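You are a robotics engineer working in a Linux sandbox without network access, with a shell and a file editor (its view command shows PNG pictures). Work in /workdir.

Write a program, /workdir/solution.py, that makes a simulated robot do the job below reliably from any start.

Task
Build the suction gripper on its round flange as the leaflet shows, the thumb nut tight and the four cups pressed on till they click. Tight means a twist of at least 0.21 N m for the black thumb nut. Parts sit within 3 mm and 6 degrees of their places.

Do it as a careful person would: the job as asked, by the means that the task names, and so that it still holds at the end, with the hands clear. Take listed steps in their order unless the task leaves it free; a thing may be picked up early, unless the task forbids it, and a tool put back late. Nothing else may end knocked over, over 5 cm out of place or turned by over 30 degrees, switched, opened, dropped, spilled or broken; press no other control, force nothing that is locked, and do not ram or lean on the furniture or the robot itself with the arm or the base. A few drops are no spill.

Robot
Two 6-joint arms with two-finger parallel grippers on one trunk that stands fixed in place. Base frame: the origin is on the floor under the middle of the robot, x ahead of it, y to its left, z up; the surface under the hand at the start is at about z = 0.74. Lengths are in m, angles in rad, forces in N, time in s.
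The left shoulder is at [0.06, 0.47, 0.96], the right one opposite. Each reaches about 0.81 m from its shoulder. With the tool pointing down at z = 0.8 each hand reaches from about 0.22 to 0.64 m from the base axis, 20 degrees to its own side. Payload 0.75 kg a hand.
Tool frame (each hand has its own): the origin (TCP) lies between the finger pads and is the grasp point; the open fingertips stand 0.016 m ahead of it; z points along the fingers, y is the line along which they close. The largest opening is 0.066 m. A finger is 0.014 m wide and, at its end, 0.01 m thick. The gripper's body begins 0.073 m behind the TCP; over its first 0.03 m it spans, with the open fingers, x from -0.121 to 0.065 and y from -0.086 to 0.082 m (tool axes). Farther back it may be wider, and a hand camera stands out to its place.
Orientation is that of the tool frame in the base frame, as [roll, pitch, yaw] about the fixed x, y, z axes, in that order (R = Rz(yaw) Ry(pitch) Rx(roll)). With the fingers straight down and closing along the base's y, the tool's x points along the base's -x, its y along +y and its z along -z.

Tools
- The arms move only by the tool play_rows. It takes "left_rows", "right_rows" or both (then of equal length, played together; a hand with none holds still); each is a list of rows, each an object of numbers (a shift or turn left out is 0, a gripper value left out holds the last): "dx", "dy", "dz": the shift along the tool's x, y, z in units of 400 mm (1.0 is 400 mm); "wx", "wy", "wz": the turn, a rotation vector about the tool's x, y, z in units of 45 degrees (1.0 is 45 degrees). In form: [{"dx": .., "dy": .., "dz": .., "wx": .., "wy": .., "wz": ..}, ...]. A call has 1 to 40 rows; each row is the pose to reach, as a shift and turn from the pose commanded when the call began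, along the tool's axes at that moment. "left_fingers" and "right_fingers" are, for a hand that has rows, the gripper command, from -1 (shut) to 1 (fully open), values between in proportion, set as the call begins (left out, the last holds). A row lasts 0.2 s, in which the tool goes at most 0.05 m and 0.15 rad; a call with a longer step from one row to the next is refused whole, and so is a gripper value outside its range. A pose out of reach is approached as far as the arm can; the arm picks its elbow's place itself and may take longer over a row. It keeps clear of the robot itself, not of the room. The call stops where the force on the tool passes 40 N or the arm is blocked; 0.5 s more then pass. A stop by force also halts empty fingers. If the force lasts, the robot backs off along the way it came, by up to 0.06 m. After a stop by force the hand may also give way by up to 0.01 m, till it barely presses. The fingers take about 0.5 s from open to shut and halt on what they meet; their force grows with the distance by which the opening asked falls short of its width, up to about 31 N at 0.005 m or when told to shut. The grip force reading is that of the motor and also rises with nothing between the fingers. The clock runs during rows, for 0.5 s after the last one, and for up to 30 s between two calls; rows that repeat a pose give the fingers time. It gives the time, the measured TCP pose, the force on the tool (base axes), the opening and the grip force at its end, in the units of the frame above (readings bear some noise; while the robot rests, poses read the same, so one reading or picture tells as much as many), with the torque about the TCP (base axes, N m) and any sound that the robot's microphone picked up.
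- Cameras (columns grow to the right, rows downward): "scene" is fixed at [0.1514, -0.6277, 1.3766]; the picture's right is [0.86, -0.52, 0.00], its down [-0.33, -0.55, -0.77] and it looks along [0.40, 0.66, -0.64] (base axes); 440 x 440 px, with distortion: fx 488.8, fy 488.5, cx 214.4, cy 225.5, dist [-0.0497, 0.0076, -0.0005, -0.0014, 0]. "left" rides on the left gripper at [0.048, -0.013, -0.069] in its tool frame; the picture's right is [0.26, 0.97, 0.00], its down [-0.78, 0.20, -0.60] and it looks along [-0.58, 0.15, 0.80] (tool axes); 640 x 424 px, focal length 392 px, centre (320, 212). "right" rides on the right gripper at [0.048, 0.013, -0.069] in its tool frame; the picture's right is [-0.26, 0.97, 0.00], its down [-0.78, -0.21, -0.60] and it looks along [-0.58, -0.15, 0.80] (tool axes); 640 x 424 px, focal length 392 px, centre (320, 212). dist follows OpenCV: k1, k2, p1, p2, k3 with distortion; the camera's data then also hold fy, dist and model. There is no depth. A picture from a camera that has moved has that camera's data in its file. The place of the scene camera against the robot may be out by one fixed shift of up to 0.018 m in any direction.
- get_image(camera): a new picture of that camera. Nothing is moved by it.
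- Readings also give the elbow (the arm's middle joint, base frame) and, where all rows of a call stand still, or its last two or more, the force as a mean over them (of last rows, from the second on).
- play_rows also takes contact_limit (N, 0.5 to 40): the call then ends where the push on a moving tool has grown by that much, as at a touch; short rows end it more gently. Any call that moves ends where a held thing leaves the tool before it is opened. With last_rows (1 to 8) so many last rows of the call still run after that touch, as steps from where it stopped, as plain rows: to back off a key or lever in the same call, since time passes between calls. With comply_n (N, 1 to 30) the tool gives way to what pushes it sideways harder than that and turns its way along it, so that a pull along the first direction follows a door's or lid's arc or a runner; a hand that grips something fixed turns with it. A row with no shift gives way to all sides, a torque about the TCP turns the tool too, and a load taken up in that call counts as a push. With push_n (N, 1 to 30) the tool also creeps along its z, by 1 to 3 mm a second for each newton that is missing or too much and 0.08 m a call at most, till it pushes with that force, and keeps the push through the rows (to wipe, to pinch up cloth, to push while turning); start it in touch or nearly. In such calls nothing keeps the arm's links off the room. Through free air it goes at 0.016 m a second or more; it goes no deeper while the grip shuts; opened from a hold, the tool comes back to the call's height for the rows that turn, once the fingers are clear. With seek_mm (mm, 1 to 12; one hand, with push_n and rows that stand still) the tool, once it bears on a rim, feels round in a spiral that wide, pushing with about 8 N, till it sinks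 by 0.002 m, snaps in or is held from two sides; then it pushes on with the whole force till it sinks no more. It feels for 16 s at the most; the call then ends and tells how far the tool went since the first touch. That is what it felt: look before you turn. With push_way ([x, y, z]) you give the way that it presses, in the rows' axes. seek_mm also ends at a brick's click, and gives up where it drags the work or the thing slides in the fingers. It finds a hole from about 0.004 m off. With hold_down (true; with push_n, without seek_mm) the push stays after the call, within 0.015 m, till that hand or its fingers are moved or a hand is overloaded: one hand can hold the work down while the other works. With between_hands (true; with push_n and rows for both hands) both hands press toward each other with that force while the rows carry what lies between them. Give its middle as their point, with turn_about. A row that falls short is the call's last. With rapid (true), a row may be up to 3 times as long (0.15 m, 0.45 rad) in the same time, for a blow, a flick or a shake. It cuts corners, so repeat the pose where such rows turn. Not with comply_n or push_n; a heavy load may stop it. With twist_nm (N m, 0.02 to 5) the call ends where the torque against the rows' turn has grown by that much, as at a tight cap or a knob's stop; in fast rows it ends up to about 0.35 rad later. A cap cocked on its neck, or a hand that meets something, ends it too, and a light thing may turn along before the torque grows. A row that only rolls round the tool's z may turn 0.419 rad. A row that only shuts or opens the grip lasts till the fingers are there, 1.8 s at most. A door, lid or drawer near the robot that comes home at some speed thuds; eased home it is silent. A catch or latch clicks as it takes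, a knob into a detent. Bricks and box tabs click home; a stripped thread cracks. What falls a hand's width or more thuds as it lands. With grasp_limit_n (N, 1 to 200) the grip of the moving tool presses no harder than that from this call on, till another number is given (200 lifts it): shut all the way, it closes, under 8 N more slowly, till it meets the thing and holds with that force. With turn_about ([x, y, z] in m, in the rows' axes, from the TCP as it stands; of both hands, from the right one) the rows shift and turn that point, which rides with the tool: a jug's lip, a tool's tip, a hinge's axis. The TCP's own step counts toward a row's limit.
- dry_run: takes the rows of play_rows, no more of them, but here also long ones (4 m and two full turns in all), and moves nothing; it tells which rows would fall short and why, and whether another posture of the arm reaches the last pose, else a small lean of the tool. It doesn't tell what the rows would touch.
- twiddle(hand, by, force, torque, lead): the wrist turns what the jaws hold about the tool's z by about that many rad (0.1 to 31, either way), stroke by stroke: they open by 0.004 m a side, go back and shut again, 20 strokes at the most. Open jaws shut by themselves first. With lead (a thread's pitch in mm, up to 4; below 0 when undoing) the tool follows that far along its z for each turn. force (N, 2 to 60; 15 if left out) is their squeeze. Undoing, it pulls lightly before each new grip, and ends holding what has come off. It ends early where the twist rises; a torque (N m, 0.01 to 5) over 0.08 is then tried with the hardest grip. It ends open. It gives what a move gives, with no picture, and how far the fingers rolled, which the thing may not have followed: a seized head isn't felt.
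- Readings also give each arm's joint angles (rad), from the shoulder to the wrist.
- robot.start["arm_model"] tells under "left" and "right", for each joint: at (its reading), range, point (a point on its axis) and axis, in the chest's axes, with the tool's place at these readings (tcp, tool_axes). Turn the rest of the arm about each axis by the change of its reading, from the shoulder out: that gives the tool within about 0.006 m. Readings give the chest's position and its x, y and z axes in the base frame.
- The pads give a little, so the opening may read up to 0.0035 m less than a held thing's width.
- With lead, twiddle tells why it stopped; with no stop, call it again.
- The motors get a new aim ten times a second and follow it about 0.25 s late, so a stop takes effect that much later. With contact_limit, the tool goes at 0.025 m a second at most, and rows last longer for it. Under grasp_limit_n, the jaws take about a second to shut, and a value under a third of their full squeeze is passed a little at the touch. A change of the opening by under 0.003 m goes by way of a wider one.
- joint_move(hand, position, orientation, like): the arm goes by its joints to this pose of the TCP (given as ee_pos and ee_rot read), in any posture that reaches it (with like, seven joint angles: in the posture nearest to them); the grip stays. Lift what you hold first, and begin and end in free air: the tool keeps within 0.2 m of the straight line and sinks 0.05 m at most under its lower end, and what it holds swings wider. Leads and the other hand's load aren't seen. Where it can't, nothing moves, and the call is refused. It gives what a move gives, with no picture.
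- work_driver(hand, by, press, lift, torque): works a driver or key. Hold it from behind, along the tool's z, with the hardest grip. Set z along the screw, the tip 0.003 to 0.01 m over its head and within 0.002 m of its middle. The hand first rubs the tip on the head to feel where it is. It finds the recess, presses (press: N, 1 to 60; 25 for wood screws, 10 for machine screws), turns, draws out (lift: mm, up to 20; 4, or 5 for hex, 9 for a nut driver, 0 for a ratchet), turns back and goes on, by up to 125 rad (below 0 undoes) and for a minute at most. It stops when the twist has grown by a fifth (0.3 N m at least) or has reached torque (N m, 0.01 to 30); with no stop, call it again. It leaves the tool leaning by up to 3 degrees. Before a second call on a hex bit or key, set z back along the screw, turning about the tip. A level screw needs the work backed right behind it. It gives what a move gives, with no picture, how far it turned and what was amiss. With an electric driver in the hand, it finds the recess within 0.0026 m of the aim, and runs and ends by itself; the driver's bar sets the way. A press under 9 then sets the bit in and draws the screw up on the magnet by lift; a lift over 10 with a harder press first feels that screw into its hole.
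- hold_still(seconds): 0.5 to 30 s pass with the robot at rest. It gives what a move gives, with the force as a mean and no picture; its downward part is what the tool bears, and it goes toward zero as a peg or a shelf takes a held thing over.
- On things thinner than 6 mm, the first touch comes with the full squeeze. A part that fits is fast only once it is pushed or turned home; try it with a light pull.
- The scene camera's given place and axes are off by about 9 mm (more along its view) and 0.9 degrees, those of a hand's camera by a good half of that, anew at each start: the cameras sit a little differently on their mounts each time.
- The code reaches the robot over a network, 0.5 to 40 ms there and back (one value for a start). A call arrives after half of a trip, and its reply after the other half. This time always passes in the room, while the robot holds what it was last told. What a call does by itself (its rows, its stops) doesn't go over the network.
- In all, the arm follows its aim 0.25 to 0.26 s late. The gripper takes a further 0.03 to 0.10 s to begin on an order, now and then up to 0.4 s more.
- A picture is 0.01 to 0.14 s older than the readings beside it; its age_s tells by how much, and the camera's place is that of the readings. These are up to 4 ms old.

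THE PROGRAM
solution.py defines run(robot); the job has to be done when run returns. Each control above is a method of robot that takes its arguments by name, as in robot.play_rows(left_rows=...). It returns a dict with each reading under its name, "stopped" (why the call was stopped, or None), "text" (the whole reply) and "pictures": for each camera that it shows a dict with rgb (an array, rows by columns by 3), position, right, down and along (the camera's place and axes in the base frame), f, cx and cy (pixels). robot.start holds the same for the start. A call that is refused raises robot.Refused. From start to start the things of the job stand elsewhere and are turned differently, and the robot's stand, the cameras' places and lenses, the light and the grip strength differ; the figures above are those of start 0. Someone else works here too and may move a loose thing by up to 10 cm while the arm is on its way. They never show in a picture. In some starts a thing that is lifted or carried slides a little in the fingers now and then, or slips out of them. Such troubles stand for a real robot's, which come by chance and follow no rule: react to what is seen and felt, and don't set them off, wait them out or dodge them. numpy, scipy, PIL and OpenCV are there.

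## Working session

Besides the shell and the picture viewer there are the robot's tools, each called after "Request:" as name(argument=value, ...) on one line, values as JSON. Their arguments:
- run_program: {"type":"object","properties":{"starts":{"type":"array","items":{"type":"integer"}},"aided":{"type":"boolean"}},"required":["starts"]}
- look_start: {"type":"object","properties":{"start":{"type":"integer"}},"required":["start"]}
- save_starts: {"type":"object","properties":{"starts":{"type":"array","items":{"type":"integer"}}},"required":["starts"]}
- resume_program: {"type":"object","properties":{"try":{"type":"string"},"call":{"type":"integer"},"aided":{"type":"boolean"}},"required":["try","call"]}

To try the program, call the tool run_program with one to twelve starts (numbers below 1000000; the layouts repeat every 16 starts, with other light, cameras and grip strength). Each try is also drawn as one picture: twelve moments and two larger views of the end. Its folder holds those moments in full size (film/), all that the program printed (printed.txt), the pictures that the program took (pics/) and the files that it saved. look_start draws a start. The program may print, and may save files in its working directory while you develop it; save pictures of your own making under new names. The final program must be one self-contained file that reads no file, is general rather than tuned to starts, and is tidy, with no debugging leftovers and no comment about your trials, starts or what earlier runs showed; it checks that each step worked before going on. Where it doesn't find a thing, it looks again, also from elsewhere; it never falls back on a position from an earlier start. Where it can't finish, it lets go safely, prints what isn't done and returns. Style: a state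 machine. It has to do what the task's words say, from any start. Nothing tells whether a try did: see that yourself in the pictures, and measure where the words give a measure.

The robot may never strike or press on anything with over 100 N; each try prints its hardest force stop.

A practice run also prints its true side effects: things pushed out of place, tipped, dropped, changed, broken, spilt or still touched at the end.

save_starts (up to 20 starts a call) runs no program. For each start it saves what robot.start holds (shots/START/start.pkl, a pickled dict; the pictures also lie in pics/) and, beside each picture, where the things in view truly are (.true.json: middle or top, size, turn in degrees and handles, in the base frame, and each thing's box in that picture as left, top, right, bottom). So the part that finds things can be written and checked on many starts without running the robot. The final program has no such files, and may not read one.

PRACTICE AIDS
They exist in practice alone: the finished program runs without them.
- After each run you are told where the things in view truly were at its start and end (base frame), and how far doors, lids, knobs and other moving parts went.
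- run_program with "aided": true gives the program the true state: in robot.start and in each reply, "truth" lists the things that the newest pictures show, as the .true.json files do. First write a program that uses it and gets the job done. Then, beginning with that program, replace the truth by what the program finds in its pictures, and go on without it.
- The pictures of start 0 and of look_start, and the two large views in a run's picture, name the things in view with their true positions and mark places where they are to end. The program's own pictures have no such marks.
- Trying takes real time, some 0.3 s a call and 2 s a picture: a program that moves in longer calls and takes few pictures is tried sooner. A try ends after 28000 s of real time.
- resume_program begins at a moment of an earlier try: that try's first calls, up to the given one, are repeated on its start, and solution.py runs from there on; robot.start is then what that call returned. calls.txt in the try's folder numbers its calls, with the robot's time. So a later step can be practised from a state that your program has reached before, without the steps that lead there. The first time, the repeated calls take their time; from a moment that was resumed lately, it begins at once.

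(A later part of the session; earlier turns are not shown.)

```bash
cd /workdir; sed -n 295,322p src/k_job.py; cat src/g_scene.py
```

```text
            take.tool, take.thing = self.planner.over_floor(thing.pose @ offset, take.opening)[0], thing.pose
            if distance < 60 and norm(thing.middle - before) < 1.5:
                return self.grasp if self.errand.grasp else self.shove
        return self.choose

    def lower(self, T, steps, way):
        """Brings the hand down to T along that way, in steps that take up its errors, or till it meets something.

        Returns how far it is short.
        """
        arm = self.arm
        for distance in steps + (0, 0, 0):
            if not arm.move(shifted(T, -distance * way), pace=8):
                return math.inf
            log('    down', distance, err(arm, shifted(T, -distance * way)), 'fz %.1f' % arm.force[2])  # dev
            short = gap(arm.tool, T)[:3] @ way
            if short < 1 or short > distance + 1 and arm.force[2] + arm.load > PRESSING:
                break
        return short

    def grasp(self):
        arm, thing, take, grasp = self.arm, self.thing, self.errand.take, self.errand.grasp
        if self.lower(take.tool, (10, 3), take.tool[:3, 2]) < grasp.give:
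            arm.grip(0)
            log('  shut', err(arm, take.tool), state(arm))  # dev
            if grasp.fits(arm.opening):
                planned, found = inv(take.tool) @ thing.pose, inv(arm.tool) @ thing.pose
                self.hold = self.gripped = shifted(planned, (found - planned)[:3, 3] * (1, 0, 1))


# ---------------------------------------------------------------- the things on the table

STANDING = np.array([20, 20, 0.3, 0.004, 0.004, 0.5])     # how far a fit may move a thing that stands on its level
LYING = np.array([20, 20, 1, 0.06, 0.06, 0.5])
ANY_WAY = np.array([20, 20, 10, 0.4, 0.4, 0.5])
SEATED = np.array([0.4, 0.4, 1.5, 0.01, 0.01, 0.01])
IN_HAND = np.array([0.7, 0.3, 1.2, 0.01, 0.08, 0.01])     # in the tool's axes
ROCKING = np.array([0.7, 0.3, 1.2, 0.05, 0.08, 0.01])     # for a cup, which the fingers hold by its thin lip
VIEW_SPREAD = np.r_[0.3, 0.3, 0.3, np.full(3, deg(0.06))]
SHAPE_SPREAD = np.r_[0.15, 0.15, 0.15, 0.006, 0.006, 0.003]
SURE = 0.42     # the support that a thing needs to count as found
STILL_THERE = 0.3       # and to count as seen again where it was
FEW = 90        # edge points, too few to tell by
PERCHES = (0.0, 9.6, 44.0, 57.5)    # the heights at which a thing can lie by the flange or on it
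SLAB_EDGE, SLAB_HEIGHT = 196.0, 96.0    # of the robot's stand


def grid(reach, step):
    steps = np.arange(-(reach // step), reach // step + 1) * step
    return np.array([(x, y, 0.0) for x in steps for y in steps if math.hypot(x, y) <= reach * 1.1])


def softened(H, b, spread):
    """Normal equations, weakened by an error of that spread which all their data share."""
    K = np.linalg.inv(np.eye(len(b)) + H * spread ** 2)
    return K @ H, K @ b


def support(thing, views, others, offsets=np.zeros((1, 3)), blur=0.7):
    """For each offset of the thing, how well the views bear it out; 1 at the most."""
    total = np.zeros((2, len(offsets)))
    for view in views:
        for member in thing.group:
            total += view.support(member, others, offsets, blur)
    return total[0] / (total[1] + 12)


def shown(thing, view, others, offsets=np.zeros((1, 3))):
    """For each offset of the thing, how many of its edge points the view has in sight."""
    return sum(view.support(member, others, offsets, 0.7)[1] for member in thing.group)


def fit(thing, views, others, spread, reaches=(7, 5, 3, 2, 2), axes=np.eye(3), pivot=(0, 0, 0)):
    """Moves the thing till its edges lie on those of the pictures.

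    The spread tells how far it may shift along those axes and turn about that point of it.
    """
    at, axes = pose(None, pivot), np.kron(np.eye(2), axes)
    start = thing.pose @ at
    for reach in reaches:
        here = thing.pose @ at
        H = axes @ np.diag(spread ** -2.0) @ axes.T
        b = H @ gap(start, here)
        for view in views:
            for member in thing.group:
                match = view.match(view.facing(member, others), member.pose, reach)
                dH, db = softened(*view.equations(match, member.pose, reach / 4), SHAPE_SPREAD * 2)
                A = carry(here[:3, 3], member.pose[:3, 3])
                H, b = H + A.T @ dH @ A, b + A.T @ db
        thing.put(nudged(here, -np.linalg.solve(H, b)) @ inv(at))


def snap_to(thing, views, others, offsets, turns):
    """Puts the thing at the best of these offsets and turns; the smaller ones win a near tie."""
    start, best = thing.pose, (-1.0, thing.pose)
    for turn in turns:
        thing.put(nudged(start, np.r_[0, 0, 0, turn]))
        scores = support(thing, views, others, offsets, 2.0) * (1 - 0.3 * min(norm(turn), 0.2))
        scores *= 1 - 0.15 * np.minimum(norm(offsets, axis=1) / 12, 1)
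        best = max(best, (scores.max(), shifted(thing.pose, offsets[scores.argmax()])), key=lambda pair: pair[0])
    thing.put(best[1])


def refit(thing, views, others, slides, spread, margin, axes=np.eye(3), pivot=(0, 0, 0), tilts=np.zeros((1, 3))):
    """Fits the thing from where it is and from the likeliest slides and tilts, which have to do better by the margin.

    Returns the pose that the best fit began from.
    """
    start, at, guesses, fits = thing.pose, pose(None, pivot), [], []
    for tilt in tilts:
        thing.put(nudged(start @ at, np.r_[0, 0, 0, axes @ tilt]) @ inv(at))
        scores = support(thing, views, others, slides @ axes.T, 2.0) / (1 + slides[:, 0] ** 2 / 30)
        guesses.append((scores.max(), shifted(thing.pose, axes @ slides[scores.argmax()])))
    for guess in [start] + [T for _, T in sorted(guesses, key=lambda pair: -pair[0])[:5]]:
        thing.put(guess)
        fit(thing, views, others, spread, axes=axes, pivot=pivot)
        fits.append((support(thing, views, others)[0] - margin * (guess is not start), thing.pose, guess))
    log('    refit', ' '.join('%.2f' % f[0] for f in fits))  # dev
    _, best, guess = max(fits, key=lambda entry: entry[0])
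    thing.put(best)
    return guess


def attitudes(kind, tips):
    """The rotations worth trying for a thing that is tipped by one of these angles."""
    shape = SHAPES[kind]
    for tip in tips:
        if shape.period:
            step = 7.0 / shape.radius if tip == 0 else deg(15)
            leans = [np.eye(3)] if tip == 0 else [rot_x(deg(tip)), rot_y(deg(tip))]
            turns = np.arange(0, shape.period if tip in (0, 180) else 2 * math.pi, step)
        else:
            leans = [rot_x(deg(tip))]
            turns = [0.0] if tip in (0, 180) else np.arange(0, 2 * math.pi, deg(20))
        yield from (rot_z(turn) @ lean for turn in turns for lean in leans)


def resting(kind, R, xy, level):
    """The pose with this rotation whose middle is over xy and whose lowest point is on the level."""
    shape = SHAPES[kind]
    return pose(R, np.r_[xy - (R @ shape.middle)[:2], level - (shape.skin @ R[2]).min()])


class Scene:
    """What is known of the table: the things on it, where it is free, and the arms' errors."""

    def __init__(self, arms):
        self.arms = arms
        self.things = []
        self.open = np.ones(CHART_SIZE[::-1], bool)     # the cells of the chart where parts can be
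        self.heights = np.zeros(CHART_SIZE[::-1])       # of what stands around the work place
        self.glaring = []       # spots where a thing didn't show from close by

    def all(self, kind):
        return [thing for thing in self.things if thing.kind == kind]

    def missing(self):
        return [kind for kind, looks in KINDS.items() if len(self.all(kind)) < looks.count]

    def floor(self, points, margin=2.5):
        """The height of the table under the points, or of the board where that lies within the margin."""
        levels = np.full(len(points), TABLE)
        for board in self.all("board"):
            x, y = np.abs(apply(inv(board.pose), points)[:, :2].T)
            levels += 8 * ((x < 100 + margin) & (y < 60 + margin))
        return levels

    def level(self, xy):
        return self.floor(np.r_[xy, 0][None], 0.5)[0]

    def room(self, points, ignored=()):
        """How far the points keep from the things and from what stands around; the floor doesn't count."""
        cells = np.clip(np.rint((points[:, :2] - CHART_FROM) / CELL), 0, np.array(CHART_SIZE) - 1).astype(int)
        heights = self.heights[cells[:, 1], cells[:, 0]]
        best = np.min((points[:, 2] - TABLE - heights)[heights > 0] / 2, initial=20.0)
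        things = [thing for thing in self.things if thing not in ignored]
        middles = np.array([thing.middle for thing in things]).reshape(-1, 3)
        apart = (points ** 2).sum(1) - 2 * middles @ points.T + (middles ** 2).sum(1)[:, None]
        for thing, middle, squares in zip(things, middles, apart):
            near = squares < (thing.shape.size + best) ** 2
            if not thing.tipped:
                near &= points[:, 2] < middle[2] + thing.shape.height / 2 + best
            if best > 0 and near.any():
                best = min(best, thing.distance(points[near], thing.kind == "board").min())
        return best

    def study(self, views):
        """Calibrates the arms and finds the things, from the views of a first look round."""
        self.things, self.heights = [], np.zeros_like(self.heights)
        for view in views:
            view.slip = np.zeros(6)
        for arm in self.arms.values():
            own = [view for view in views if view.side == arm.side]
            arm.find_white(own)
            arm.find_mount(own)
        self.align_roughly(views)
        self.map_table(views)
        for kind in ("board", "flange", "frame", "gasket", "cup"):
            self.search(kind, views, rough=True)
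        self.calibrate(views)
        self.things = []
        self.map_table(views)
        for kind in KINDS:
            self.search(kind, views)
        self.calibrate(views, (3, 2, 2))
        self.map_heights(views)

    # calibration

    def adjust(self, H, b):
        """Adds what is known of the arms beforehand to the normal equations, solves them and corrects the arms."""
        spans = {side: slice(17 * k, 17 * k + 17) for k, side in enumerate(self.arms)}
        for side, arm in self.arms.items():
            H[spans[side], spans[side]] += arm.certainty
            b[spans[side]] += arm.certainty @ (arm.errors - arm.expected)
        step = -np.linalg.solve(H, b)
        for side, arm in self.arms.items():
            arm.errors = arm.errors + step[spans[side]]
        return step[34:]

    def camera_slopes(self, view, size):
        J, first = np.zeros((6, size)), 17 * list(self.arms).index(view.side)
        J[:, first:first + 17] = self.arms[view.side].sensitivity(view.joints)
        return J

    def place(self, views):
        for view in views:
            self.arms[view.side].place(view)

    def align_roughly(self, views):
        """Corrects the arms till like patches of colour in different views fall on the same spots."""
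        self.place(views)
        blobs = [(view, kind, uv) for view in views for kind in KINDS if kind != "board" for uv in view.blobs(kind)]
        pairs = [(i, j) for i, a in enumerate(blobs) for j, b in enumerate(blobs[:i])
                 if a[1] == b[1] and a[0] is not b[0]]
        for scale in (40, 30, 20, 14, 10, 7, 5, 4):
            slopes = {view: self.camera_slopes(view, 34) for view in views}
            spots, Js = [], []
            for view, kind, uv in blobs:
                spots.append(view.on_level(uv, TABLE + KINDS[kind].level))
                ray = spots[-1] - view.eye
                Js.append(np.c_[np.eye(2), -ray[:2] / ray[2]] @ carry(view.eye, spots[-1])[:3] @ slopes[view])
            H, b = np.zeros((34, 34)), np.zeros(34)
            for i, j in pairs:
                error, J = (spots[i] - spots[j])[:2], Js[i] - Js[j]
                weight = 1 / (1 + error @ error / scale ** 2) ** 2 / (scale * 2 * KINDS[blobs[i][1]].count)
                H, b = H + weight * J.T @ J, b + weight * J.T @ error
            self.adjust(H, b)
            self.place(views)

    def calibrate(self, views, reaches=(8, 6, 4, 3, 2)):
        """Fits the arms' errors, the things and the views together to the edges."""
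        size = 34 + 6 * (len(self.things) + len(views))
        for reach in reaches:
            H, b = np.zeros((size, size)), np.zeros(size)
            spans = {item: slice(34 + 6 * k, 40 + 6 * k) for k, item in enumerate(self.things + views)}
            for thing in self.things:
                H[spans[thing], spans[thing]] += np.diag((ANY_WAY if thing.tipped else STANDING) ** -2.0)
                if not thing.tipped:
                    error = np.r_[0, 0, thing.pose[2, 3] - self.level_of(thing), np.cross(UP, thing.pose[:3, 2])]
                    b[spans[thing]] += error / STANDING ** 2
            for view in views:
                H[spans[view], spans[view]] += np.diag(VIEW_SPREAD ** -2)
                b[spans[view]] += view.slip / VIEW_SPREAD ** 2
                camera = self.camera_slopes(view, size)
                camera[:, spans[view]] = np.eye(6)
                for thing in filter(view.sees, self.things):
                    match = view.match(view.facing(thing, self.things), thing.pose, reach)
                    dH, db = softened(*view.equations(match, thing.pose, reach / 4), SHAPE_SPREAD)
                    J = -carry(view.eye, thing.pose[:3, 3]) @ camera
                    J[:, spans[thing]] = np.eye(6)
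                    H, b = H + J.T @ dH @ J, b + J.T @ db
            steps = self.adjust(H, b).reshape(-1, 6)
            for thing, step in zip(self.things, steps):
                thing.pose = nudged(thing.pose, step)
            for view, step in zip(views, steps[len(self.things):]):
                view.slip = view.slip + step
            self.place(views)

    def level_of(self, thing):
        return TABLE if thing.kind == "board" else self.level(thing.pose[:2, 3])

    # finding

    def chart(self, views, colour, z, known=(), unseen=0.0):
        """For each cell, the share of the views that show the colour there, leaving out known things."""
        total = np.zeros(CHART_SIZE[::-1] + (2,), np.float32)
        for view in views:
            clear = ~view.blind & ~view.silhouettes(known, 3)
            total += view.from_above(np.dstack([clear & view.coloured(colour), clear]), z)
        return (total[..., 0] + 0.1 * unseen) / (total[..., 1] + 0.1)

    def map_table(self, views):
        """Wide stretches without any mat are the leaflet, the floor or someone else's place."""
        other = (self.chart(views, "mat", TABLE) < 0.25).astype(np.uint8)
        wide = cv2.morphologyEx(other, cv2.MORPH_OPEN, np.ones((71, 71), np.uint8))
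        for _ in range(6):
            wide = cv2.dilate(wide, np.ones((5, 5), np.uint8)) & other
        self.open = cv2.dilate(wide, np.ones((5, 5), np.uint8)) == 0

    def map_heights(self, views):
        """The leaflet rises from its front edge, and what isn't mat to the far sides is someone else's."""
        behind = np.maximum.accumulate(~self.open & (CHART_X > 540), axis=1)
        heights = np.minimum(np.cumsum(behind, axis=1) * CELL * math.tan(deg(60)), 280)
        strange = (self.chart(views, "mat", TABLE, self.things, 1.0) < 0.25) & (np.abs(CHART_Y) > 450)[:, None]
        heights = np.maximum(heights, 70 * cv2.morphologyEx(strange.astype(np.uint8), cv2.MORPH_OPEN, np.ones((5, 5))))
        self.heights = cv2.dilate(heights, np.ones((5, 5)))
        self.heights[:, CHART_X < SLAB_EDGE] = SLAB_HEIGHT

    def track(self, thing, views, reach=12.0, turn=0.15):
        """Finds a thing again near where it was. Returns whether it is there."""
        start = thing.pose
        step = 5 / thing.shape.radius if thing.shape.period or thing.tipped else 1.0
        turns = UP * np.arange(-(turn // step), turn // step + 1)[:, None] * step
        snap_to(thing, views, self.things, grid(reach, 1.5 + reach / 50), turns)
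        fit(thing, views, self.things, LYING if thing.tipped else STANDING)
        faint = any(norm(thing.middle - spot) < 3 for spot in self.glaring)
        if support(thing, views, self.things)[0] < STILL_THERE / (2 if faint else 1):
            thing.put(start)
            return False
        return True

    def follow_up(self, thing, views, reach=12.0, turn=0.15):
        """Like track, for a thing that has to show clearly."""
        start = thing.pose
        if self.track(thing, views, reach, turn) and support(thing, views, self.things)[0] > SURE:
            return True
        thing.put(start)
        return False

    def regain(self, thing, views):
        """Finds a thing again with all that is on it, even if it has slid or turned far. Returns whether it did."""
        start, top = thing.pose, max(thing.group, key=lambda member: member.shape.radius)
        if self.follow_up(thing, views) and support(thing, views, self.things)[0] > 0.6:
            return True
        thing.put(start)
        middle = top.middle[:2]
        for xy in [middle] + self.spots(top.kind, views, 3, top.pose[2, 3] - TABLE, thing.group):
            thing.put(shifted(start, np.r_[xy - middle, 0]))
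            if self.follow_up(thing, views, 16, math.pi):
                return True
        thing.put(start)
        return False

    def review(self, views):
        """Follows up the things that the views show to have moved, and forgets those that are gone."""
        riders = [rider for thing in self.things for rider in thing.riders]
        for thing in [thing for thing in self.things if thing not in riders]:
            if sum(shown(thing, view, self.things)[0] for view in views) < FEW:
                continue
            if thing.kind == "flange":
                self.regain(thing, views)
            elif support(thing, views, self.things)[0] < STILL_THERE and not self.track(thing, views):
                log('   gone', thing.kind)  # dev
                self.things.remove(thing)

    def fit_frame(self, views):
        """The mounted frame has some play on the pins."""
        for frame in self.all("flange")[0].riders:
            if frame.kind == "frame":
                fit(frame, views, self.things, STANDING, (3, 2, 2))

    def height_over(self, thing, views, most):
        """How far the thing is above where it is thought to be; infinite if it isn't seen there at all."""
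        start = thing.pose
        refit(thing, views, self.things, UP * np.arange(2.0, most)[:, None], SEATED, 0.05)
        height, seen = thing.pose[2, 3] - start[2, 3], support(thing, views, self.things)[0] > STILL_THERE
        log('    height', gap(start, thing.pose), 'sup %.2f' % support(thing, views, self.things)[0])  # dev
        return height if seen else math.inf

    def spots(self, kind, views, most, height=0.0, ignored=()):
        """The likeliest places for a thing of that kind at that height, by its colour."""
        looks = KINDS[kind]
        known = [thing for thing in self.things if (thing.kind != "board" or kind == "rest") and thing not in ignored]
        radius = math.sqrt(looks.area / math.pi) / CELL
        likely = np.zeros(CHART_SIZE[::-1], np.float32)
        for level in (looks.level, looks.level + 8, 7) if kind == "pin" else (looks.level,):
            chart = self.chart(views, looks.colour, TABLE + height + level, known)
            patch = cv2.GaussianBlur(chart * self.open, (0, 0), 0.7 * radius)
            likely = np.maximum(likely, patch - cv2.GaussianBlur(chart, (0, 0), 1.6 * radius + 2))
        aside = np.maximum(np.abs(CHART_Y)[:, None] - 430, CHART_X - 630)
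        likely *= (self.open & (self.heights < 15)) * np.interp(aside, (0, 20, 80, 90), (1, 0.5, 0.5, 0))
        found = []
        while len(found) < most and likely.max() > 0.04:
            found.append(cv2.minMaxLoc(likely)[3])
            cv2.circle(likely, found[-1], int(1.5 * radius + 2), 0, -1)
        return [CHART_FROM + CELL * np.array(cell) for cell in found]

    def try_at(self, kind, xy, views, tips, blur=0.7, perch=0.0):
        """The thing of that kind near xy that the views bear out best, and its support."""
        shape, level = SHAPES[kind], perch + (TABLE if kind == "board" or perch else self.level(xy))
        offsets = grid(5 + shape.radius / 4, 1.5 + shape.radius / 40)
        guesses = [Thing(kind, resting(kind, R, xy, level), R[2, 2] < 1 or perch > 0) for R in attitudes(kind, tips)]
        views = sorted((v for v in views if v.sees(guesses[0])), key=lambda v: norm(v.eye - guesses[0].middle))[:6]
        scores = [support(guess, views[:4], self.things, offsets, 2.0) for guess in guesses]
        best = (None, -1.0)
        for k in np.argsort([-score.max() for score in scores])[:2 if tips == (0,) else 5]:
            guess = guesses[k]
            guess.pose = shifted(guess.pose, offsets[scores[k].argmax()])
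            fit(guess, views, self.things, ANY_WAY if guess.tipped else STANDING)
            best = max(best, (guess, support(guess, views, self.things, blur=blur)[0]), key=lambda pair: pair[1])
        return best

    def search(self, kind, views, rough=False):
        """Looks for the missing things of that kind, upright ones first, and adds those that it finds."""
        looks = KINDS[kind]
        while len(self.all(kind)) < looks.count:
            before = len(self.things)
            spots = self.spots(kind, views, looks.count - len(self.all(kind)) + (0 if rough else 5))
            found = []
            for xy in spots:
                found.append(self.try_at(kind, xy, views, (0,), 2.0 if rough else 0.7))
                self.admit(*found[-1], 0.2 if rough else looks.clear)
                if len(self.all(kind)) == looks.count:
                    return
            if len(self.things) > before:
                continue
            for xy in spots[:3] if looks.tips and not rough else ():
                thing, score = self.try_at(kind, xy, views, looks.tips)
                found.append((thing, score - 0.12))
                if score > looks.clear + 0.12:
                    break
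            if not found or not self.admit(*max(found, key=lambda pair: pair[1]), SURE):
                return

    def search_flange(self, kind, views):
        """Looks for a missing part by the flange and on it, where it is half hidden or off the table."""
        flange, looks, found = self.all("flange")[0], KINDS[kind], []
        unlike = [member for member in flange.group if KINDS[member.kind].colour != looks.colour]
        for perch in PERCHES:
            spots = self.spots(kind, views, 3, perch, unlike)
            trials = [(xy, (0, 90) + looks.tips) for xy in spots if norm(xy - flange.middle[:2]) < 110]
            if looks.colour == "metal" and perch:
                spots = flange.middle + grid(48, 12) + UP * (TABLE + perch - flange.middle[2])
                borne = np.min([member.distance(spots) for member in flange.group], 0) < 3
                trials += [(xy, (90,) if kind == "pin" else (0,)) for xy in spots[borne, :2]]
            found += [self.try_at(kind, xy, views, tips, perch=perch) for xy, tips in trials]
        for thing, score in sorted(found, key=lambda pair: -pair[1]):
            log('    on flange', kind, thing.middle.round(), '%.2f' % score) if score > SURE else 0  # dev
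            if self.admit(thing, score, SURE + 0.1):
                break

    def admit(self, thing, score, needed):
        """Adds the thing if it is borne out well enough and lies neither in another nor in the table."""
        core = apply(thing.pose, 0.6 * thing.shape.skin[::3] + 0.4 * thing.shape.middle)
        crowds = any((other.distance(core) <= 0).mean() > 0.2 for other in self.things if other.kind != "board")
        if score < needed or crowds or thing.skin[:, 2].min() < TABLE - 3:
            return False
        self.things.append(thing)
        return True
```

```bash
cd /workdir; cat src/h_plan.py
```

```text
# ---------------------------------------------------------------- grasps and where they fit


def patch(x0, x1, y0, y1, z, spacing):
    xs, ys = (np.linspace(a, b, 2 + int((b - a) / spacing)) for a, b in ((x0, x1), (y0, y1)))
    return np.array([(x, y, z) for x in xs for y in ys])


def finger_section(z):
    """The bounds of a finger in x and y at that z. Its end takes up 14 by 10 mm, which is more than shows of it."""
    x0, x1, y0, y1 = (np.interp(z, (-58, 16.2), ends) for ends in ((-28.4, -1.6), (23, 7), (7.4, 0), (34.7, 2)))
    return min(x0, -7), x1, y0, max(y1, 10)


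FINGER_POINTS = np.vstack([patch(*finger_section(z), z, 5 + (16 - z) / 6)
                           for z in (16.2, 12, 7, 1, -6, -14, -24, -35, -46, -58)])
BODY_POINTS = np.vstack([patch(-121, 65, -86, 86, -73, 16), outline(-121, 65, -86, 86, -103, 25)[:, :3],
                         patch(28, 66, -36, 36, -57, 14)] + [ring(0, 0, z, 55, 25)[:, :3] for z in (-150, -200, -240)])
FARTHEST_WRIST = 594.0
LEAST_ROOM = 1.5
SHOVE = 40.0
STANDOFF = 30.0     # how much farther off than before a grasp the hand looks before a shove
LIFTS_WITHIN = 535.0        # the leverage up to which a shoulder can raise the flange
FLANGE_WEIGHT = 5.2
EASY, HARD = 7.0, 20.0      # costs: of an errand that needs no second thought, and of one that is a last resort


def hand_points(opening):
    return np.vstack([*both_fingers(FINGER_POINTS, opening), BODY_POINTS])


@dataclass(eq=False)
class Grasp:
    hold: np.ndarray    # the thing's pose in the tool frame
    spot: tuple         # the point of it that is between the pads
    width: float
    cost: float         # what speaks against it
    exact: bool         # whether the thing can be mounted in this grasp
    give: float         # by how much the fingers may stop short

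    def fits(self, opening):
        return -3.5 < opening - self.width < 1.5


def grasps(spot, pad, width, slants, steepest, cost=0.0, turn=0.0, give=2.0, low=False):
    """Grasps with a spot of the thing at the pad point, the hand slanting by these angles about its closing line.

    For a low thing the pad point changes over to the corner of the pad that the slant brings down.
    """
    found = []
    for slant in slants:
        R = rot_z(turn) @ rot_y(deg(slant)) @ DOWN
        point = np.array(pad) * (-1 if low and (0 < slant < 50 or slant < -50) else 1, 1, 1)
        found.append(Grasp(inv(pose(R, spot - R @ point)), spot, width, cost, abs(slant) <= steepest, give))
    return found


SLANTS = np.arange(-60, 61, 7.5)
GRASPS = {
    "pin": grasps((0, 0, 20.5), (3.3, 0, 13.7), 7.8, SLANTS, 53, give=3.2)
    + grasps((0, 0, 15), (3.3, 0, 13.7), 7.8, (-90, -70, 70, 90), -1, 1.0),
    "gasket": [grasp for x in (0, -14, 14, -29, 29) for grasp in
               grasps((x, 0, 1.5), (4, 0, 15.5), 33.6, SLANTS[2:-2], 23 - abs(x), abs(x) / 15, give=2.5, low=True)],
    "frame": [grasp for x in (0, -18, 18) for grasp in
              grasps((x, 0, 6), (3.3, 0, 13), 31.8, SLANTS[2:-2], 15 - abs(x), abs(x) / 12, low=True)]
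    + [grasp for y in (-36, -28, 28, 36) for grasp in
       grasps((55, y, 6), (3.3, 0, 13), 19.8, SLANTS[2:-2], -1, abs(y) / 10, deg(90), low=True)],
    "washer": grasps((0, 0, 1.5), (4.5, 0, 15.5), 24, SLANTS[2:-2], 23, give=2.5, low=True),
    "nut": grasps((0, 0, 7.5), (3, 0, 12), 31.6, SLANTS, 30, low=True)
    + grasps((0, 0, 9), (3, 0, 12), 31.6, np.r_[120:241:7.5], -1, 1.0),
    "cup": grasps((0, 0, 27), (2, 0, -1), 31, SLANTS, 38, give=8.0)
    + grasps((0, 0, 6), (3.3, 0, 13), 16.7, np.r_[120:241:7.5], -1, 1.0),
    "flange": grasps((0, 0, 28), (2, 0, 6), 39.8, SLANTS[2:-2], -1)
    + [grasp for turn in range(0, 180, 30) for z in (62, 69) for grasp in
       grasps((0, 0, z), (3.3, 0, 11), 7.4, SLANTS[2:-2:2], -1, z / 15, deg(turn))],
}
BY_THE_NUT = [grasp for turn in range(0, 180, 30) for grasp in
              grasps((0, 0, 70), (3, 0, 12), 31.6, SLANTS[4:-4:2], -1, 0.0, deg(turn))]
SCREWING = grasps((0, 0, 10), (0, 0, 12), 31.6, [0], 0)[0]      # the nut is on the axis that the hand rolls about
BOTH_WAYS_UP = ("pin", "gasket", "washer")
ON_ITS_SIDE = {"pin": deg(90), "nut": deg(90), "cup": deg(100)}     # how far a thing is tilted to be laid down
ALL_ROUND = np.arange(0, 2 * math.pi, deg(15))
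UPRIGHT = [rot_z(turn) for turn in ALL_ROUND]


def spins(kind):
    """The turns about its own axis that leave a thing looking the same."""
    return (0, math.pi) if SHAPES[kind].period else ALL_ROUND


def flipped(kind):
    return pose(rot_y(math.pi), 2 * SHAPES[kind].middle)


def likenesses(thing):
    """All poses in which the thing would look as it does."""
    T = thing.pose
    if not thing.shape.period:
        T = T @ pose(rot_z(math.atan2(T[2, 1], T[2, 0])))   # one of the spins is to have a level y
    ways = [T, T @ flipped(thing.kind)] if thing.kind in BOTH_WAYS_UP else [T]
    return [way @ pose(rot_z(spin)) for way in ways if len(ways) == 1 or way[2, 2] > -0.3 for spin in spins(thing.kind)]


def backed(T, distance):
    return shifted(T, -distance * T[:3, 2])


def wrist_of(arm, T):
    return T[:3, 3] - WRIST_TO_TCP * T[:3, 2] - SHOULDER[arm.side] - arm.errors[:3]


def strain(arm, T):
    """What speaks against a pose of the hand: its lean, a stretched arm, joints near their limits."""
    lean, reach = math.pi - lean_of(T), norm(wrist_of(arm, T))
    if lean > deg(56) or reach > FARTHEST_WRIST:
        return math.inf
    slack = arm.slack(T)
    if slack < 0.1:
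        return math.inf
    return (lean / deg(22)) ** 2 + (max(reach - 530, 0) / 25) ** 2 + 4 * max(0.6 - slack, 0) ** 2


def drawn_in(arm, T, reach, farthest_x=math.inf):
    """The pose, brought nearer to the shoulder till the wrist is within that reach."""
    T = shifted(T, (min(farthest_x - T[0, 3], 0), 0, 0))
    while norm(wrist_of(arm, T)) > reach and norm(wrist_of(arm, T)[:2]) > 100:
        T = shifted(T, -3 * unit(wrist_of(arm, T) * (1, 1, 0)))
    return T


def leverage(arm, T):
    """A measure of the torque that the hand and its load put on the shoulder."""
    return 0.7 * norm(wrist_of(arm, T)[:2]) + 0.3 * reach_of(arm, T[:2, 3])


def reach_of(arm, xy):
    return norm(xy - SHOULDER[arm.side][:2], axis=-1)


@dataclass
class Stance:
    """Poses of the hand and the thing, how far the fingers are to open there, and what speaks against it."""
    cost: float = math.inf
    tool: np.ndarray = None
    thing: np.ndarray = None
    opening: float = 0.0


@dataclass(eq=False)
class Seat:
    """Where a part belongs on the flange or the frame."""
    kind: str
    base: str
    place: tuple
    entry: float        # how far above its seat the part meets the hole, stud or barb
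    enough: float       # how near to its seat it has to be brought before it is let go
    rests: float = 2.5  # and how near it has to lie afterwards
    part: Thing = None
    fast: bool = False  # whether the part is done with: seated, clicked on or tightened


def leaflet():
    return ([Seat("pin", "flange", (x, 0, 28), 14, 7) for x in (-HOLE_X, HOLE_X)]
            + [Seat("gasket", "flange", (0, 0, 42), 32, 8), Seat("frame", "flange", (0, 0, 46), 28, 5),
               Seat("washer", "flange", (0, 0, 58), 16, 9), Seat("nut", "flange", (0, 0, 62), 12, 9.5, 10.5)]
            + [Seat("cup", "frame", (x, y, 25.2), 11, 4, 7) for x, y in BARBS])


@dataclass
class Errand:
    """A thing to be taken to its seat or to a spot on the table, or only dragged; without a grasp it is shoved."""
    cost: float = math.inf
    arm: Arm = None
    thing: Thing = None
    grasp: Grasp = None
    take: Stance = None
    seat: Seat = None
    spot: np.ndarray = None
    attitudes: list = None      # the rotations that the thing may be given there
    left: np.ndarray = None     # and its pose as planned
    shift: np.ndarray = None    # by which it is dragged or shoved


def cheapest(options):
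    return min(options, key=lambda option: option.cost)


@contextmanager
def supposing(thing, T):
    """Puts the thing at that pose for a while, in thought."""
    start = thing.pose
    thing.put(T)
    yield
    thing.put(start)


class Planner:
    """Finds errands, and poses for them that are in reach and keep clear of everything."""

    def __init__(self, scene):
        self.scene = scene
        self.arms = list(scene.arms.values())
        self.tried = []     # poses of the hand that were of no avail

    def seat_pose(self, seat):
        base = self.scene.all(seat.base)[0].pose
        return pose(rot_z(heading(base[:3, 0])), apply(base, seat.place))

    # stances

    def over_floor(self, T, opening):
        """The pose, drawn back as far as it takes to keep the fingertips off the floor; and how far that is."""
        points = apply(T, np.vstack(both_fingers(FINGER_POINTS, opening)))
        short = max((self.scene.floor(points) + 0.7 - points[:, 2]).max(), 0) / -T[2, 2]
        return backed(T, short), short

    def crowding(self, T, opening, ignored=()):
        """What speaks against the hand being at T and backing away from there."""
        points = apply(T, hand_points(opening))
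        body = points[-len(BODY_POINTS):]
        room = min(self.scene.room(np.vstack([points - back * T[:3, 2] for back in (0, 25, 55)]), ignored),
                   (body[:, 2] - self.scene.floor(body)).min() - 4)
        again = sum(3 * (opening > 0) + 4 * (norm(gap(T, old)[3:]) < 0.3)
                    for old in self.tried if norm(T[:3, 3] - old[:3, 3]) < 25)
        return math.inf if room < LEAST_ROOM else max(9 - room, 0) ** 2 / 10 + again

    def stance(self, arm, grasp, poses, bound, ignored=(), clear_by=0.0):
        """The best way to hold a thing in one of these poses, if one costs less than the bound."""
        best, tools = Stance(bound), [T @ inv(grasp.hold) for T in poses]
        for cost, k in sorted((strain(arm, T), k) for k, T in enumerate(tools)):
            for spare, back in ((16, 0), (10, 0), (6, 0), (10, 1.2)):
                if cost >= best.cost:
                    break
                opening = min(grasp.width + spare, WIDEST)
                T, short = self.over_floor(backed(tools[k], back), opening)
                short += back
                if short <= grasp.give:
                    crowding = self.crowding(shifted(T, UP * clear_by), opening, ignored)
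                    best = cheapest([best, Stance(cost + short / 3 + back + crowding, T, poses[k], opening)])
        return best if best.tool is not None else Stance()

    def taking(self, arm, thing, grasp, bound=math.inf):
        return self.stance(arm, grasp, likenesses(thing), bound)

    def mounting(self, arm, thing, grasp, seat, bound=math.inf):
        poses = [self.seat_pose(seat) @ pose(rot_z(spin)) for spin in spins(seat.kind)]
        return self.stance(arm, grasp, poses, bound, thing.group, 7.0)

    def leaving(self, arm, thing, grasp, xy, rotations, bound=math.inf):
        return self.stance(arm, grasp, [resting(thing.kind, R, xy, TABLE) for R in rotations], bound, thing.group)

    def pressing(self, cup):
        """The errand that sets the shut fingertips on a cup."""
        top, errands = apply(cup.pose, UP * cup.shape.height), []
        for arm, lean, roll in product(self.arms, (0, 12, 24, 36), ALL_ROUND[::3]):
            R = arm.facing(top, deg(lean), roll)[:3, :3]
            T = pose(R, top - R @ TIP)
            errands.append(Errand(strain(arm, T) + self.crowding(T, 0, [cup]), arm, cup, None, Stance(0, T)))
        return cheapest(errands)

    def drags(self, thing, ways, farthest):
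        """The shifts along those ways by which the thing can be dragged over the mat through free room."""
        shifts, skin = [np.zeros(3)], np.vstack([member.skin for member in thing.group])
        for way in ways:
            for shift in np.arange(10, farthest + 1, 5)[:, None] * way:
                if self.scene.room(skin + shift, thing.group) < 4 or self.scene.floor(skin + shift, 4).max() > TABLE:
                    break
                shifts.append(shift)
        return np.array(shifts)

    def drag_in(self, arm, thing, T):
        """The shift that brings a heavy thing, held from T, as near to lifting reach as may be."""
        turns = np.radians([0, -20, 20, -40, 40, -60, 60]) if leverage(arm, T) > LIFTS_WITHIN else ()
        shifts = self.drags(thing, [rot_z(turn) @ -unit(wrist_of(arm, T) * (1, 1, 0)) for turn in turns], 70)
        return min(shifts, key=lambda shift: max(leverage(arm, shifted(T, shift)), LIFTS_WITHIN) + norm(shift) / 10)

    # errands

    def direct(self, things, seats, bound=math.inf):
        """The best errand that takes one of the things to one of the seats, if one costs less than the bound."""
        best = Errand(bound)
        for grasp in sorted((g for g in GRASPS[seats[0].kind] if g.exact), key=lambda g: g.hold[2, 2]):
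            for arm in self.arms:
                takes = [self.taking(arm, thing, grasp, best.cost) for thing in things]
                take, thing = min(zip(takes, things), key=lambda pair: pair[0].cost)
                for seat in seats if take.cost < best.cost else ():
                    cost = take.cost + grasp.cost
                    cost += self.mounting(arm, thing, grasp, seat, best.cost - cost).cost
                    best = cheapest([best, Errand(cost, arm, thing, grasp, take, seat)])
        return best

    def to_spots(self, thing, arm, spots, costs, choices=(UPRIGHT,)):
        """Errands that take the thing to a few of the best spots, each of which has its cost.

        There is one for each choice of the rotations that it may be given.
        """
        takes = [(self.taking(arm, thing, grasp), grasp) for grasp in GRASPS[thing.kind]]
        takes = [(take.cost + grasp.cost + self.heft(arm, thing, take), take, grasp) for take, grasp in takes]
        takes.sort(key=lambda entry: entry[0])
        costs = costs.copy()
        for _ in range(6):
            spot = spots[costs.argmin()]
            for rotations in choices:
                best = Errand()
                for cost, take, grasp in takes:
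                    cost += costs.min()
                    if cost < best.cost:
                        leave = self.leaving(arm, thing, grasp, spot, rotations, best.cost - cost)
                        errand = Errand(cost + leave.cost, arm, thing, grasp, take, None, spot, rotations, leave.thing)
                        best = cheapest([best, errand])
                yield best
            costs[norm(spots - spot, axis=1) < 35] = math.inf

    def heft(self, arm, thing, take):
        """What speaks against lifting the thing from that stance."""
        if thing.kind != "flange" or take.tool is None:
            return 0.0
        if any(rider.kind == "frame" for rider in thing.riders):
            return math.inf
        shift = self.drag_in(arm, thing, take.tool)
        beyond = leverage(arm, shifted(take.tool, shift)) - LIFTS_WITHIN
        return norm(shift) / 25 + max(beyond, 0) ** 2 / 40 if beyond < 25 else math.inf

    def ease(self, thing):
        """What it costs to pick the thing up at all; where it can't be, a figure that grows with its distance."""
        bound = HARD + max(min(reach_of(arm, thing.middle[:2]) for arm in self.arms) - 560, 0) / 5
        for grasp, arm in product(GRASPS[thing.kind], self.arms):
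            bound = min(bound, grasp.cost + self.taking(arm, thing, grasp, bound - grasp.cost).cost)
        return bound

    def relay(self, thing, goals, onward):
        """The best errand that puts the thing down in the open, in reach of the arm that serves the goals.

        Its cost includes what onward() tells with the thing there.
        """
        spots, room = self.free_spots(thing)
        near = {arm: reach_of(arm, np.array(goals)).min() for arm in self.arms}
        builders = [arm for arm in self.arms if near[arm] <= max(min(near.values()), 550)]
        costs = np.where(room > 8, np.maximum(45 - room, 0) ** 2 / 400, math.inf)
        costs += np.maximum(300 - spots[:, 0], 0) / 25
        costs += np.maximum(np.min([reach_of(arm, spots) for arm in builders], 0) - 520, 0) ** 2 / 2500
        costs += norm(spots - thing.middle[:2], axis=1) / 500
        costs += np.maximum(140 - norm(spots - self.scene.all("flange")[0].middle[:2], axis=1), 0) / 15
        choices = [UPRIGHT]
        if thing.kind in ON_ITS_SIDE and lean_of(thing.pose) > deg(50):
            choices += [[rot_z(turn + half) @ rot_y(sign * ON_ITS_SIDE[thing.kind]) for half in (0, math.pi)
                         for sign in (-1, 1)] for turn in ALL_ROUND[:12:3]]
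        errands = [errand for arm in self.arms for errand in self.to_spots(
            thing, arm, spots, costs + np.maximum(reach_of(arm, spots) - 520, 0) ** 2 / 2500, choices)]
        best, upside_down = Errand(), lean_of(thing.pose) > deg(120)
        for errand in sorted(errands, key=lambda errand: errand.cost)[:16]:
            if errand.cost < best.cost:
                with supposing(thing, errand.left):
                    cost = errand.cost + (8 if upside_down and errand.attitudes is not UPRIGHT else onward())
                best = cheapest([best, replace(errand, cost=cost)])
        return best

    def bring(self, thing, seats):
        """The best errand that stands the thing where it can be mounted from."""
        return self.relay(thing, [self.seat_pose(seat)[:2, 3] for seat in seats],
                          lambda: self.direct([thing], seats, HARD).cost)

    def make_room(self, thing):
        """The best errand that takes another part out of the way of the hand that is to fetch this one."""
        best, flange, now = Errand(), self.scene.all("flange")[0], self.ease(thing)
        for other in self.scene.things:
            loose = other.kind in GRASPS and other is not thing and other not in flange.riders
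            if loose and norm(other.middle - thing.middle) < 170 + other.shape.radius:
                with supposing(other, shifted(other.pose, -1000 * UP)):
                    helps = self.ease(thing) < now - 4
                if helps:
                    best = cheapest([best, self.relay(other, [flange.middle[:2]], lambda: self.ease(thing))])
        return best

    def as_site(self, spots):
        """What speaks against building at each of these spots."""
        reach = np.min([reach_of(arm, spots) for arm in self.arms], 0)
        return np.maximum(280 - spots[:, 0], 0) / 10 + np.maximum(reach - 500, 0) ** 2 / 600

    def move_flange(self, parts, urgency=1.0):
        """An errand that takes the flange to a better place for mounting the parts, if one is worth the trouble."""
        flange = self.scene.all("flange")[0]
        spots, room = self.free_spots(flange, flange.middle[:2])
        room += max(member.shape.radius for member in flange.group) - flange.shape.radius
        reaches = {arm: reach_of(arm, spots) for arm in self.arms}
        costs = self.as_site(spots) + np.maximum(45 - room, 0) ** 2 / 300 + norm(spots - spots[-1], axis=1) / 200
        for part in parts:
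            fetcher = min(self.arms, key=lambda arm: reach_of(arm, part.middle[:2]))
            costs += np.clip((reaches[fetcher] - 530) / 60, 0, 1) * urgency * max((part.shape.radius / 25) ** 2, 0.8)
        worth = np.where((costs < costs[-1] - 2) & (room > 8), costs, math.inf)
        return cheapest(errand for arm in self.arms for errand in
                        self.to_spots(flange, arm, spots, worth + np.maximum(reaches[arm] - 560, 0) ** 2 / 900))

    def drag_flange(self, thing, seats):
        """The best errand that drags the flange to where it lets the thing be picked up or mounted."""
        best, flange = Errand(), self.scene.all("flange")[0]
        holds = BY_THE_NUT if any(rider.kind == "nut" for rider in flange.riders) else GRASPS["flange"]
        takes = [(self.taking(arm, flange, grasp), arm, grasp) for arm, grasp in product(self.arms, holds)]
        take, arm, grasp = min(takes, key=lambda entry: entry[0].cost + entry[2].cost)
        shifts = self.drags(flange, [R[:, 0] for R in UPRIGHT[::2]] if take.tool is not None else [], 100)
        shifts = shifts[np.isin(np.rint(norm(shifts, axis=1)), (30, 60, 100))]
        costs = take.cost + self.as_site((flange.middle + shifts)[:, :2]) + norm(shifts, axis=1) / 100
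        onward = self.relief(thing, seats)
        for cost, shift in sorted(zip(costs, shifts), key=lambda pair: pair[0]):
            T = shifted(take.tool, shift)
            cost += strain(arm, T) + self.crowding(T, take.opening, flange.group)
            if cost < best.cost:
                cost += onward(shifted(flange.pose, shift))
                best = cheapest([best, Errand(cost, arm, flange, grasp, take, shift=shift)])
        return best

    def fetch_flange(self, thing, seats):
        """The errand that takes the flange to the arm which can pick the thing up, if that helps."""
        errand = self.move_flange([thing], HARD)
        return replace(errand, cost=errand.cost + self.relief(thing, seats)(errand.left)) if errand.arm else errand

    def relief(self, thing, seats):
        """A function of the flange's pose: what is then left of the trouble with the thing; infinite if most is."""
        stuck = self.ease(thing) > EASY

        def trouble():
            return self.ease(thing) if stuck else self.direct([thing], seats, HARD).cost

        def onward(T):
            with supposing(self.scene.all("flange")[0], T):
                return cost if (cost := trouble()) < enough else math.inf

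        enough = min(trouble(), HARD) - 4
        return onward

    def shove(self, thing):
        """The best errand that pushes the thing with the shut fingers to where it is easier to pick up."""
        best, lies = Errand(), thing.pose[:3, :3]
        if self.ease(thing) < EASY:
            return best
        if thing.kind not in ("pin", "cup"):
            lies = turn_onto(lies[:, 2], UP * math.copysign(1, lies[2, 2])) @ lies
        for asides in ((0,), (-5, 5, -10, 10)):
            for way in (R[:, 0] for R in UPRIGHT):
                room = self.scene.room(np.vstack([thing.skin + way * k * SHOVE for k in (0.5, 0.75, 1)]), thing.group)
                errand = self.behind(thing, way, asides, best.cost) if room > (2 if asides == (0,) else 0) else Errand()
                if errand.cost < best.cost:
                    end = (thing.middle + way * (SHOVE - 6))[:2]
                    with supposing(thing, resting(thing.kind, lies, end, self.scene.level(end))):
                        onward = self.ease(thing)
                    best = cheapest([best, replace(errand, cost=errand.cost + onward + max(20 - room, 0) / 3)])
            if best.arm:
                break
        return best

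    def behind(self, thing, way, asides, bound):
        """The best shove of the thing along that way, if one costs less than the bound."""
        best, fingers = Errand(bound), np.vstack(both_fingers(FINGER_POINTS, 0))
        bottom, top = thing.skin[:, 2].min(), thing.skin[:, 2].max()
        heights = [height for height in (0, 10, 17, 27) if bottom + height < top - 2]
        for arm, lean, roll, height, aside in product(self.arms, (0, 15, 30, 38, 45), ALL_ROUND[::3], heights, asides):
            R = arm.facing(thing.middle, deg(lean), roll)[:3, :3]
            start = pose(R, np.r_[thing.middle[:2], bottom + height] + aside * np.cross(UP, way) - R @ TIP)
            start, cost = self.over_floor(start, 0)[0], height / 10
            if cost + strain(arm, start) > best.cost or thing.distance(apply(start, fingers) + UP).min() > 0:
                continue
            while thing.distance(apply(start, fingers)).min() < 6:
                start = shifted(start, -2 * way)
            for T in (shifted(start, way * k * SHOVE) for k in (0, 0.5, 1)):
                if cost < best.cost:
                    cost += (strain(arm, T) + self.crowding(T, 0, thing.group) + self.over_floor(T, 0)[1] ** 2) / 3
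            if cost < best.cost:
                cost += self.crowding(backed(start, STANDOFF + 25), WIDEST) / 3
            best = cheapest([best, Errand(cost, arm, thing, None, Stance(cost, start), shift=way * SHOVE)])
        return best if best.arm else Errand()

    # ways

    def way(self, arm, goal, clearance):
        """Poses that take the hand up, that far over what is on the table, and down to the goal."""
        start = arm.tool
        twist = gap(start, goal)
        if norm(twist[:2]) < 45 and norm(twist[3:]) < 0.3 and norm(twist[:2]) < 10 + abs(twist[2]):
            return [goal]
        line_of_flight = np.linspace(start[:2, 3], goal[:2, 3], 20)
        tops = [thing.skin[:, 2].max() for thing in self.scene.things
                if norm(line_of_flight - thing.middle[:2], axis=1).min() < thing.shape.radius + 150]
        cruise, reach = max(tops + [TABLE + 45]) + clearance, 540 if arm.load else 570
        ends = [shifted(T, UP * max(cruise - T[2, 3], 0)) for T in (start, goal)]
        return [drawn_in(arm, ends[0], FARTHEST_WRIST), drawn_in(arm, ends[0], reach, 540),
                drawn_in(arm, ends[1], reach, 540), drawn_in(arm, ends[1], FARTHEST_WRIST), goal]

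    def viewpoint(self, arm, target, roll, distance):
        """A pose from which the camera has the target just ahead of the fingers, as far as the arm allows."""
        poses = []
        for lean in (-15, 0, 15, 30):
            T = arm.facing(target, deg(lean), roll)
            T = shifted(T, target - apply(T @ arm.mount(), (0, -0.2 * distance, distance)))
            T[:3, 3] = np.clip(T[:3, 3], (260, -420, TABLE + 150), (540, 420, math.inf))
            poses.append(T)
        return drawn_in(arm, min(poses, key=lambda T: max(norm(wrist_of(arm, T)), 570)), 570)

    def free_spots(self, thing, *more):
        """Spots on the mat, and how far the thing would there be from the others."""
        spots = np.array([(x, y) for x in np.arange(265, 530, 10.0) for y in np.arange(-380, 381, 10.0)] + list(more))
        free = cv2.distanceTransform((self.scene.open & (self.scene.heights == 0)).astype(np.uint8), cv2.DIST_L2, 3)
        cells = np.rint((spots - CHART_FROM) / CELL).astype(int)
        room = free[cells[:, 1], cells[:, 0]] * CELL
        for other in self.scene.things:
            if other not in thing.group:
                shadow = cv2.convexHull(other.skin[:, :2].astype(np.float32))
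                room = np.minimum(room, [-cv2.pointPolygonTest(shadow, spot, True) for spot in spots.tolist()])
        return spots, room - max(member.shape.radius for member in thing.group)
```

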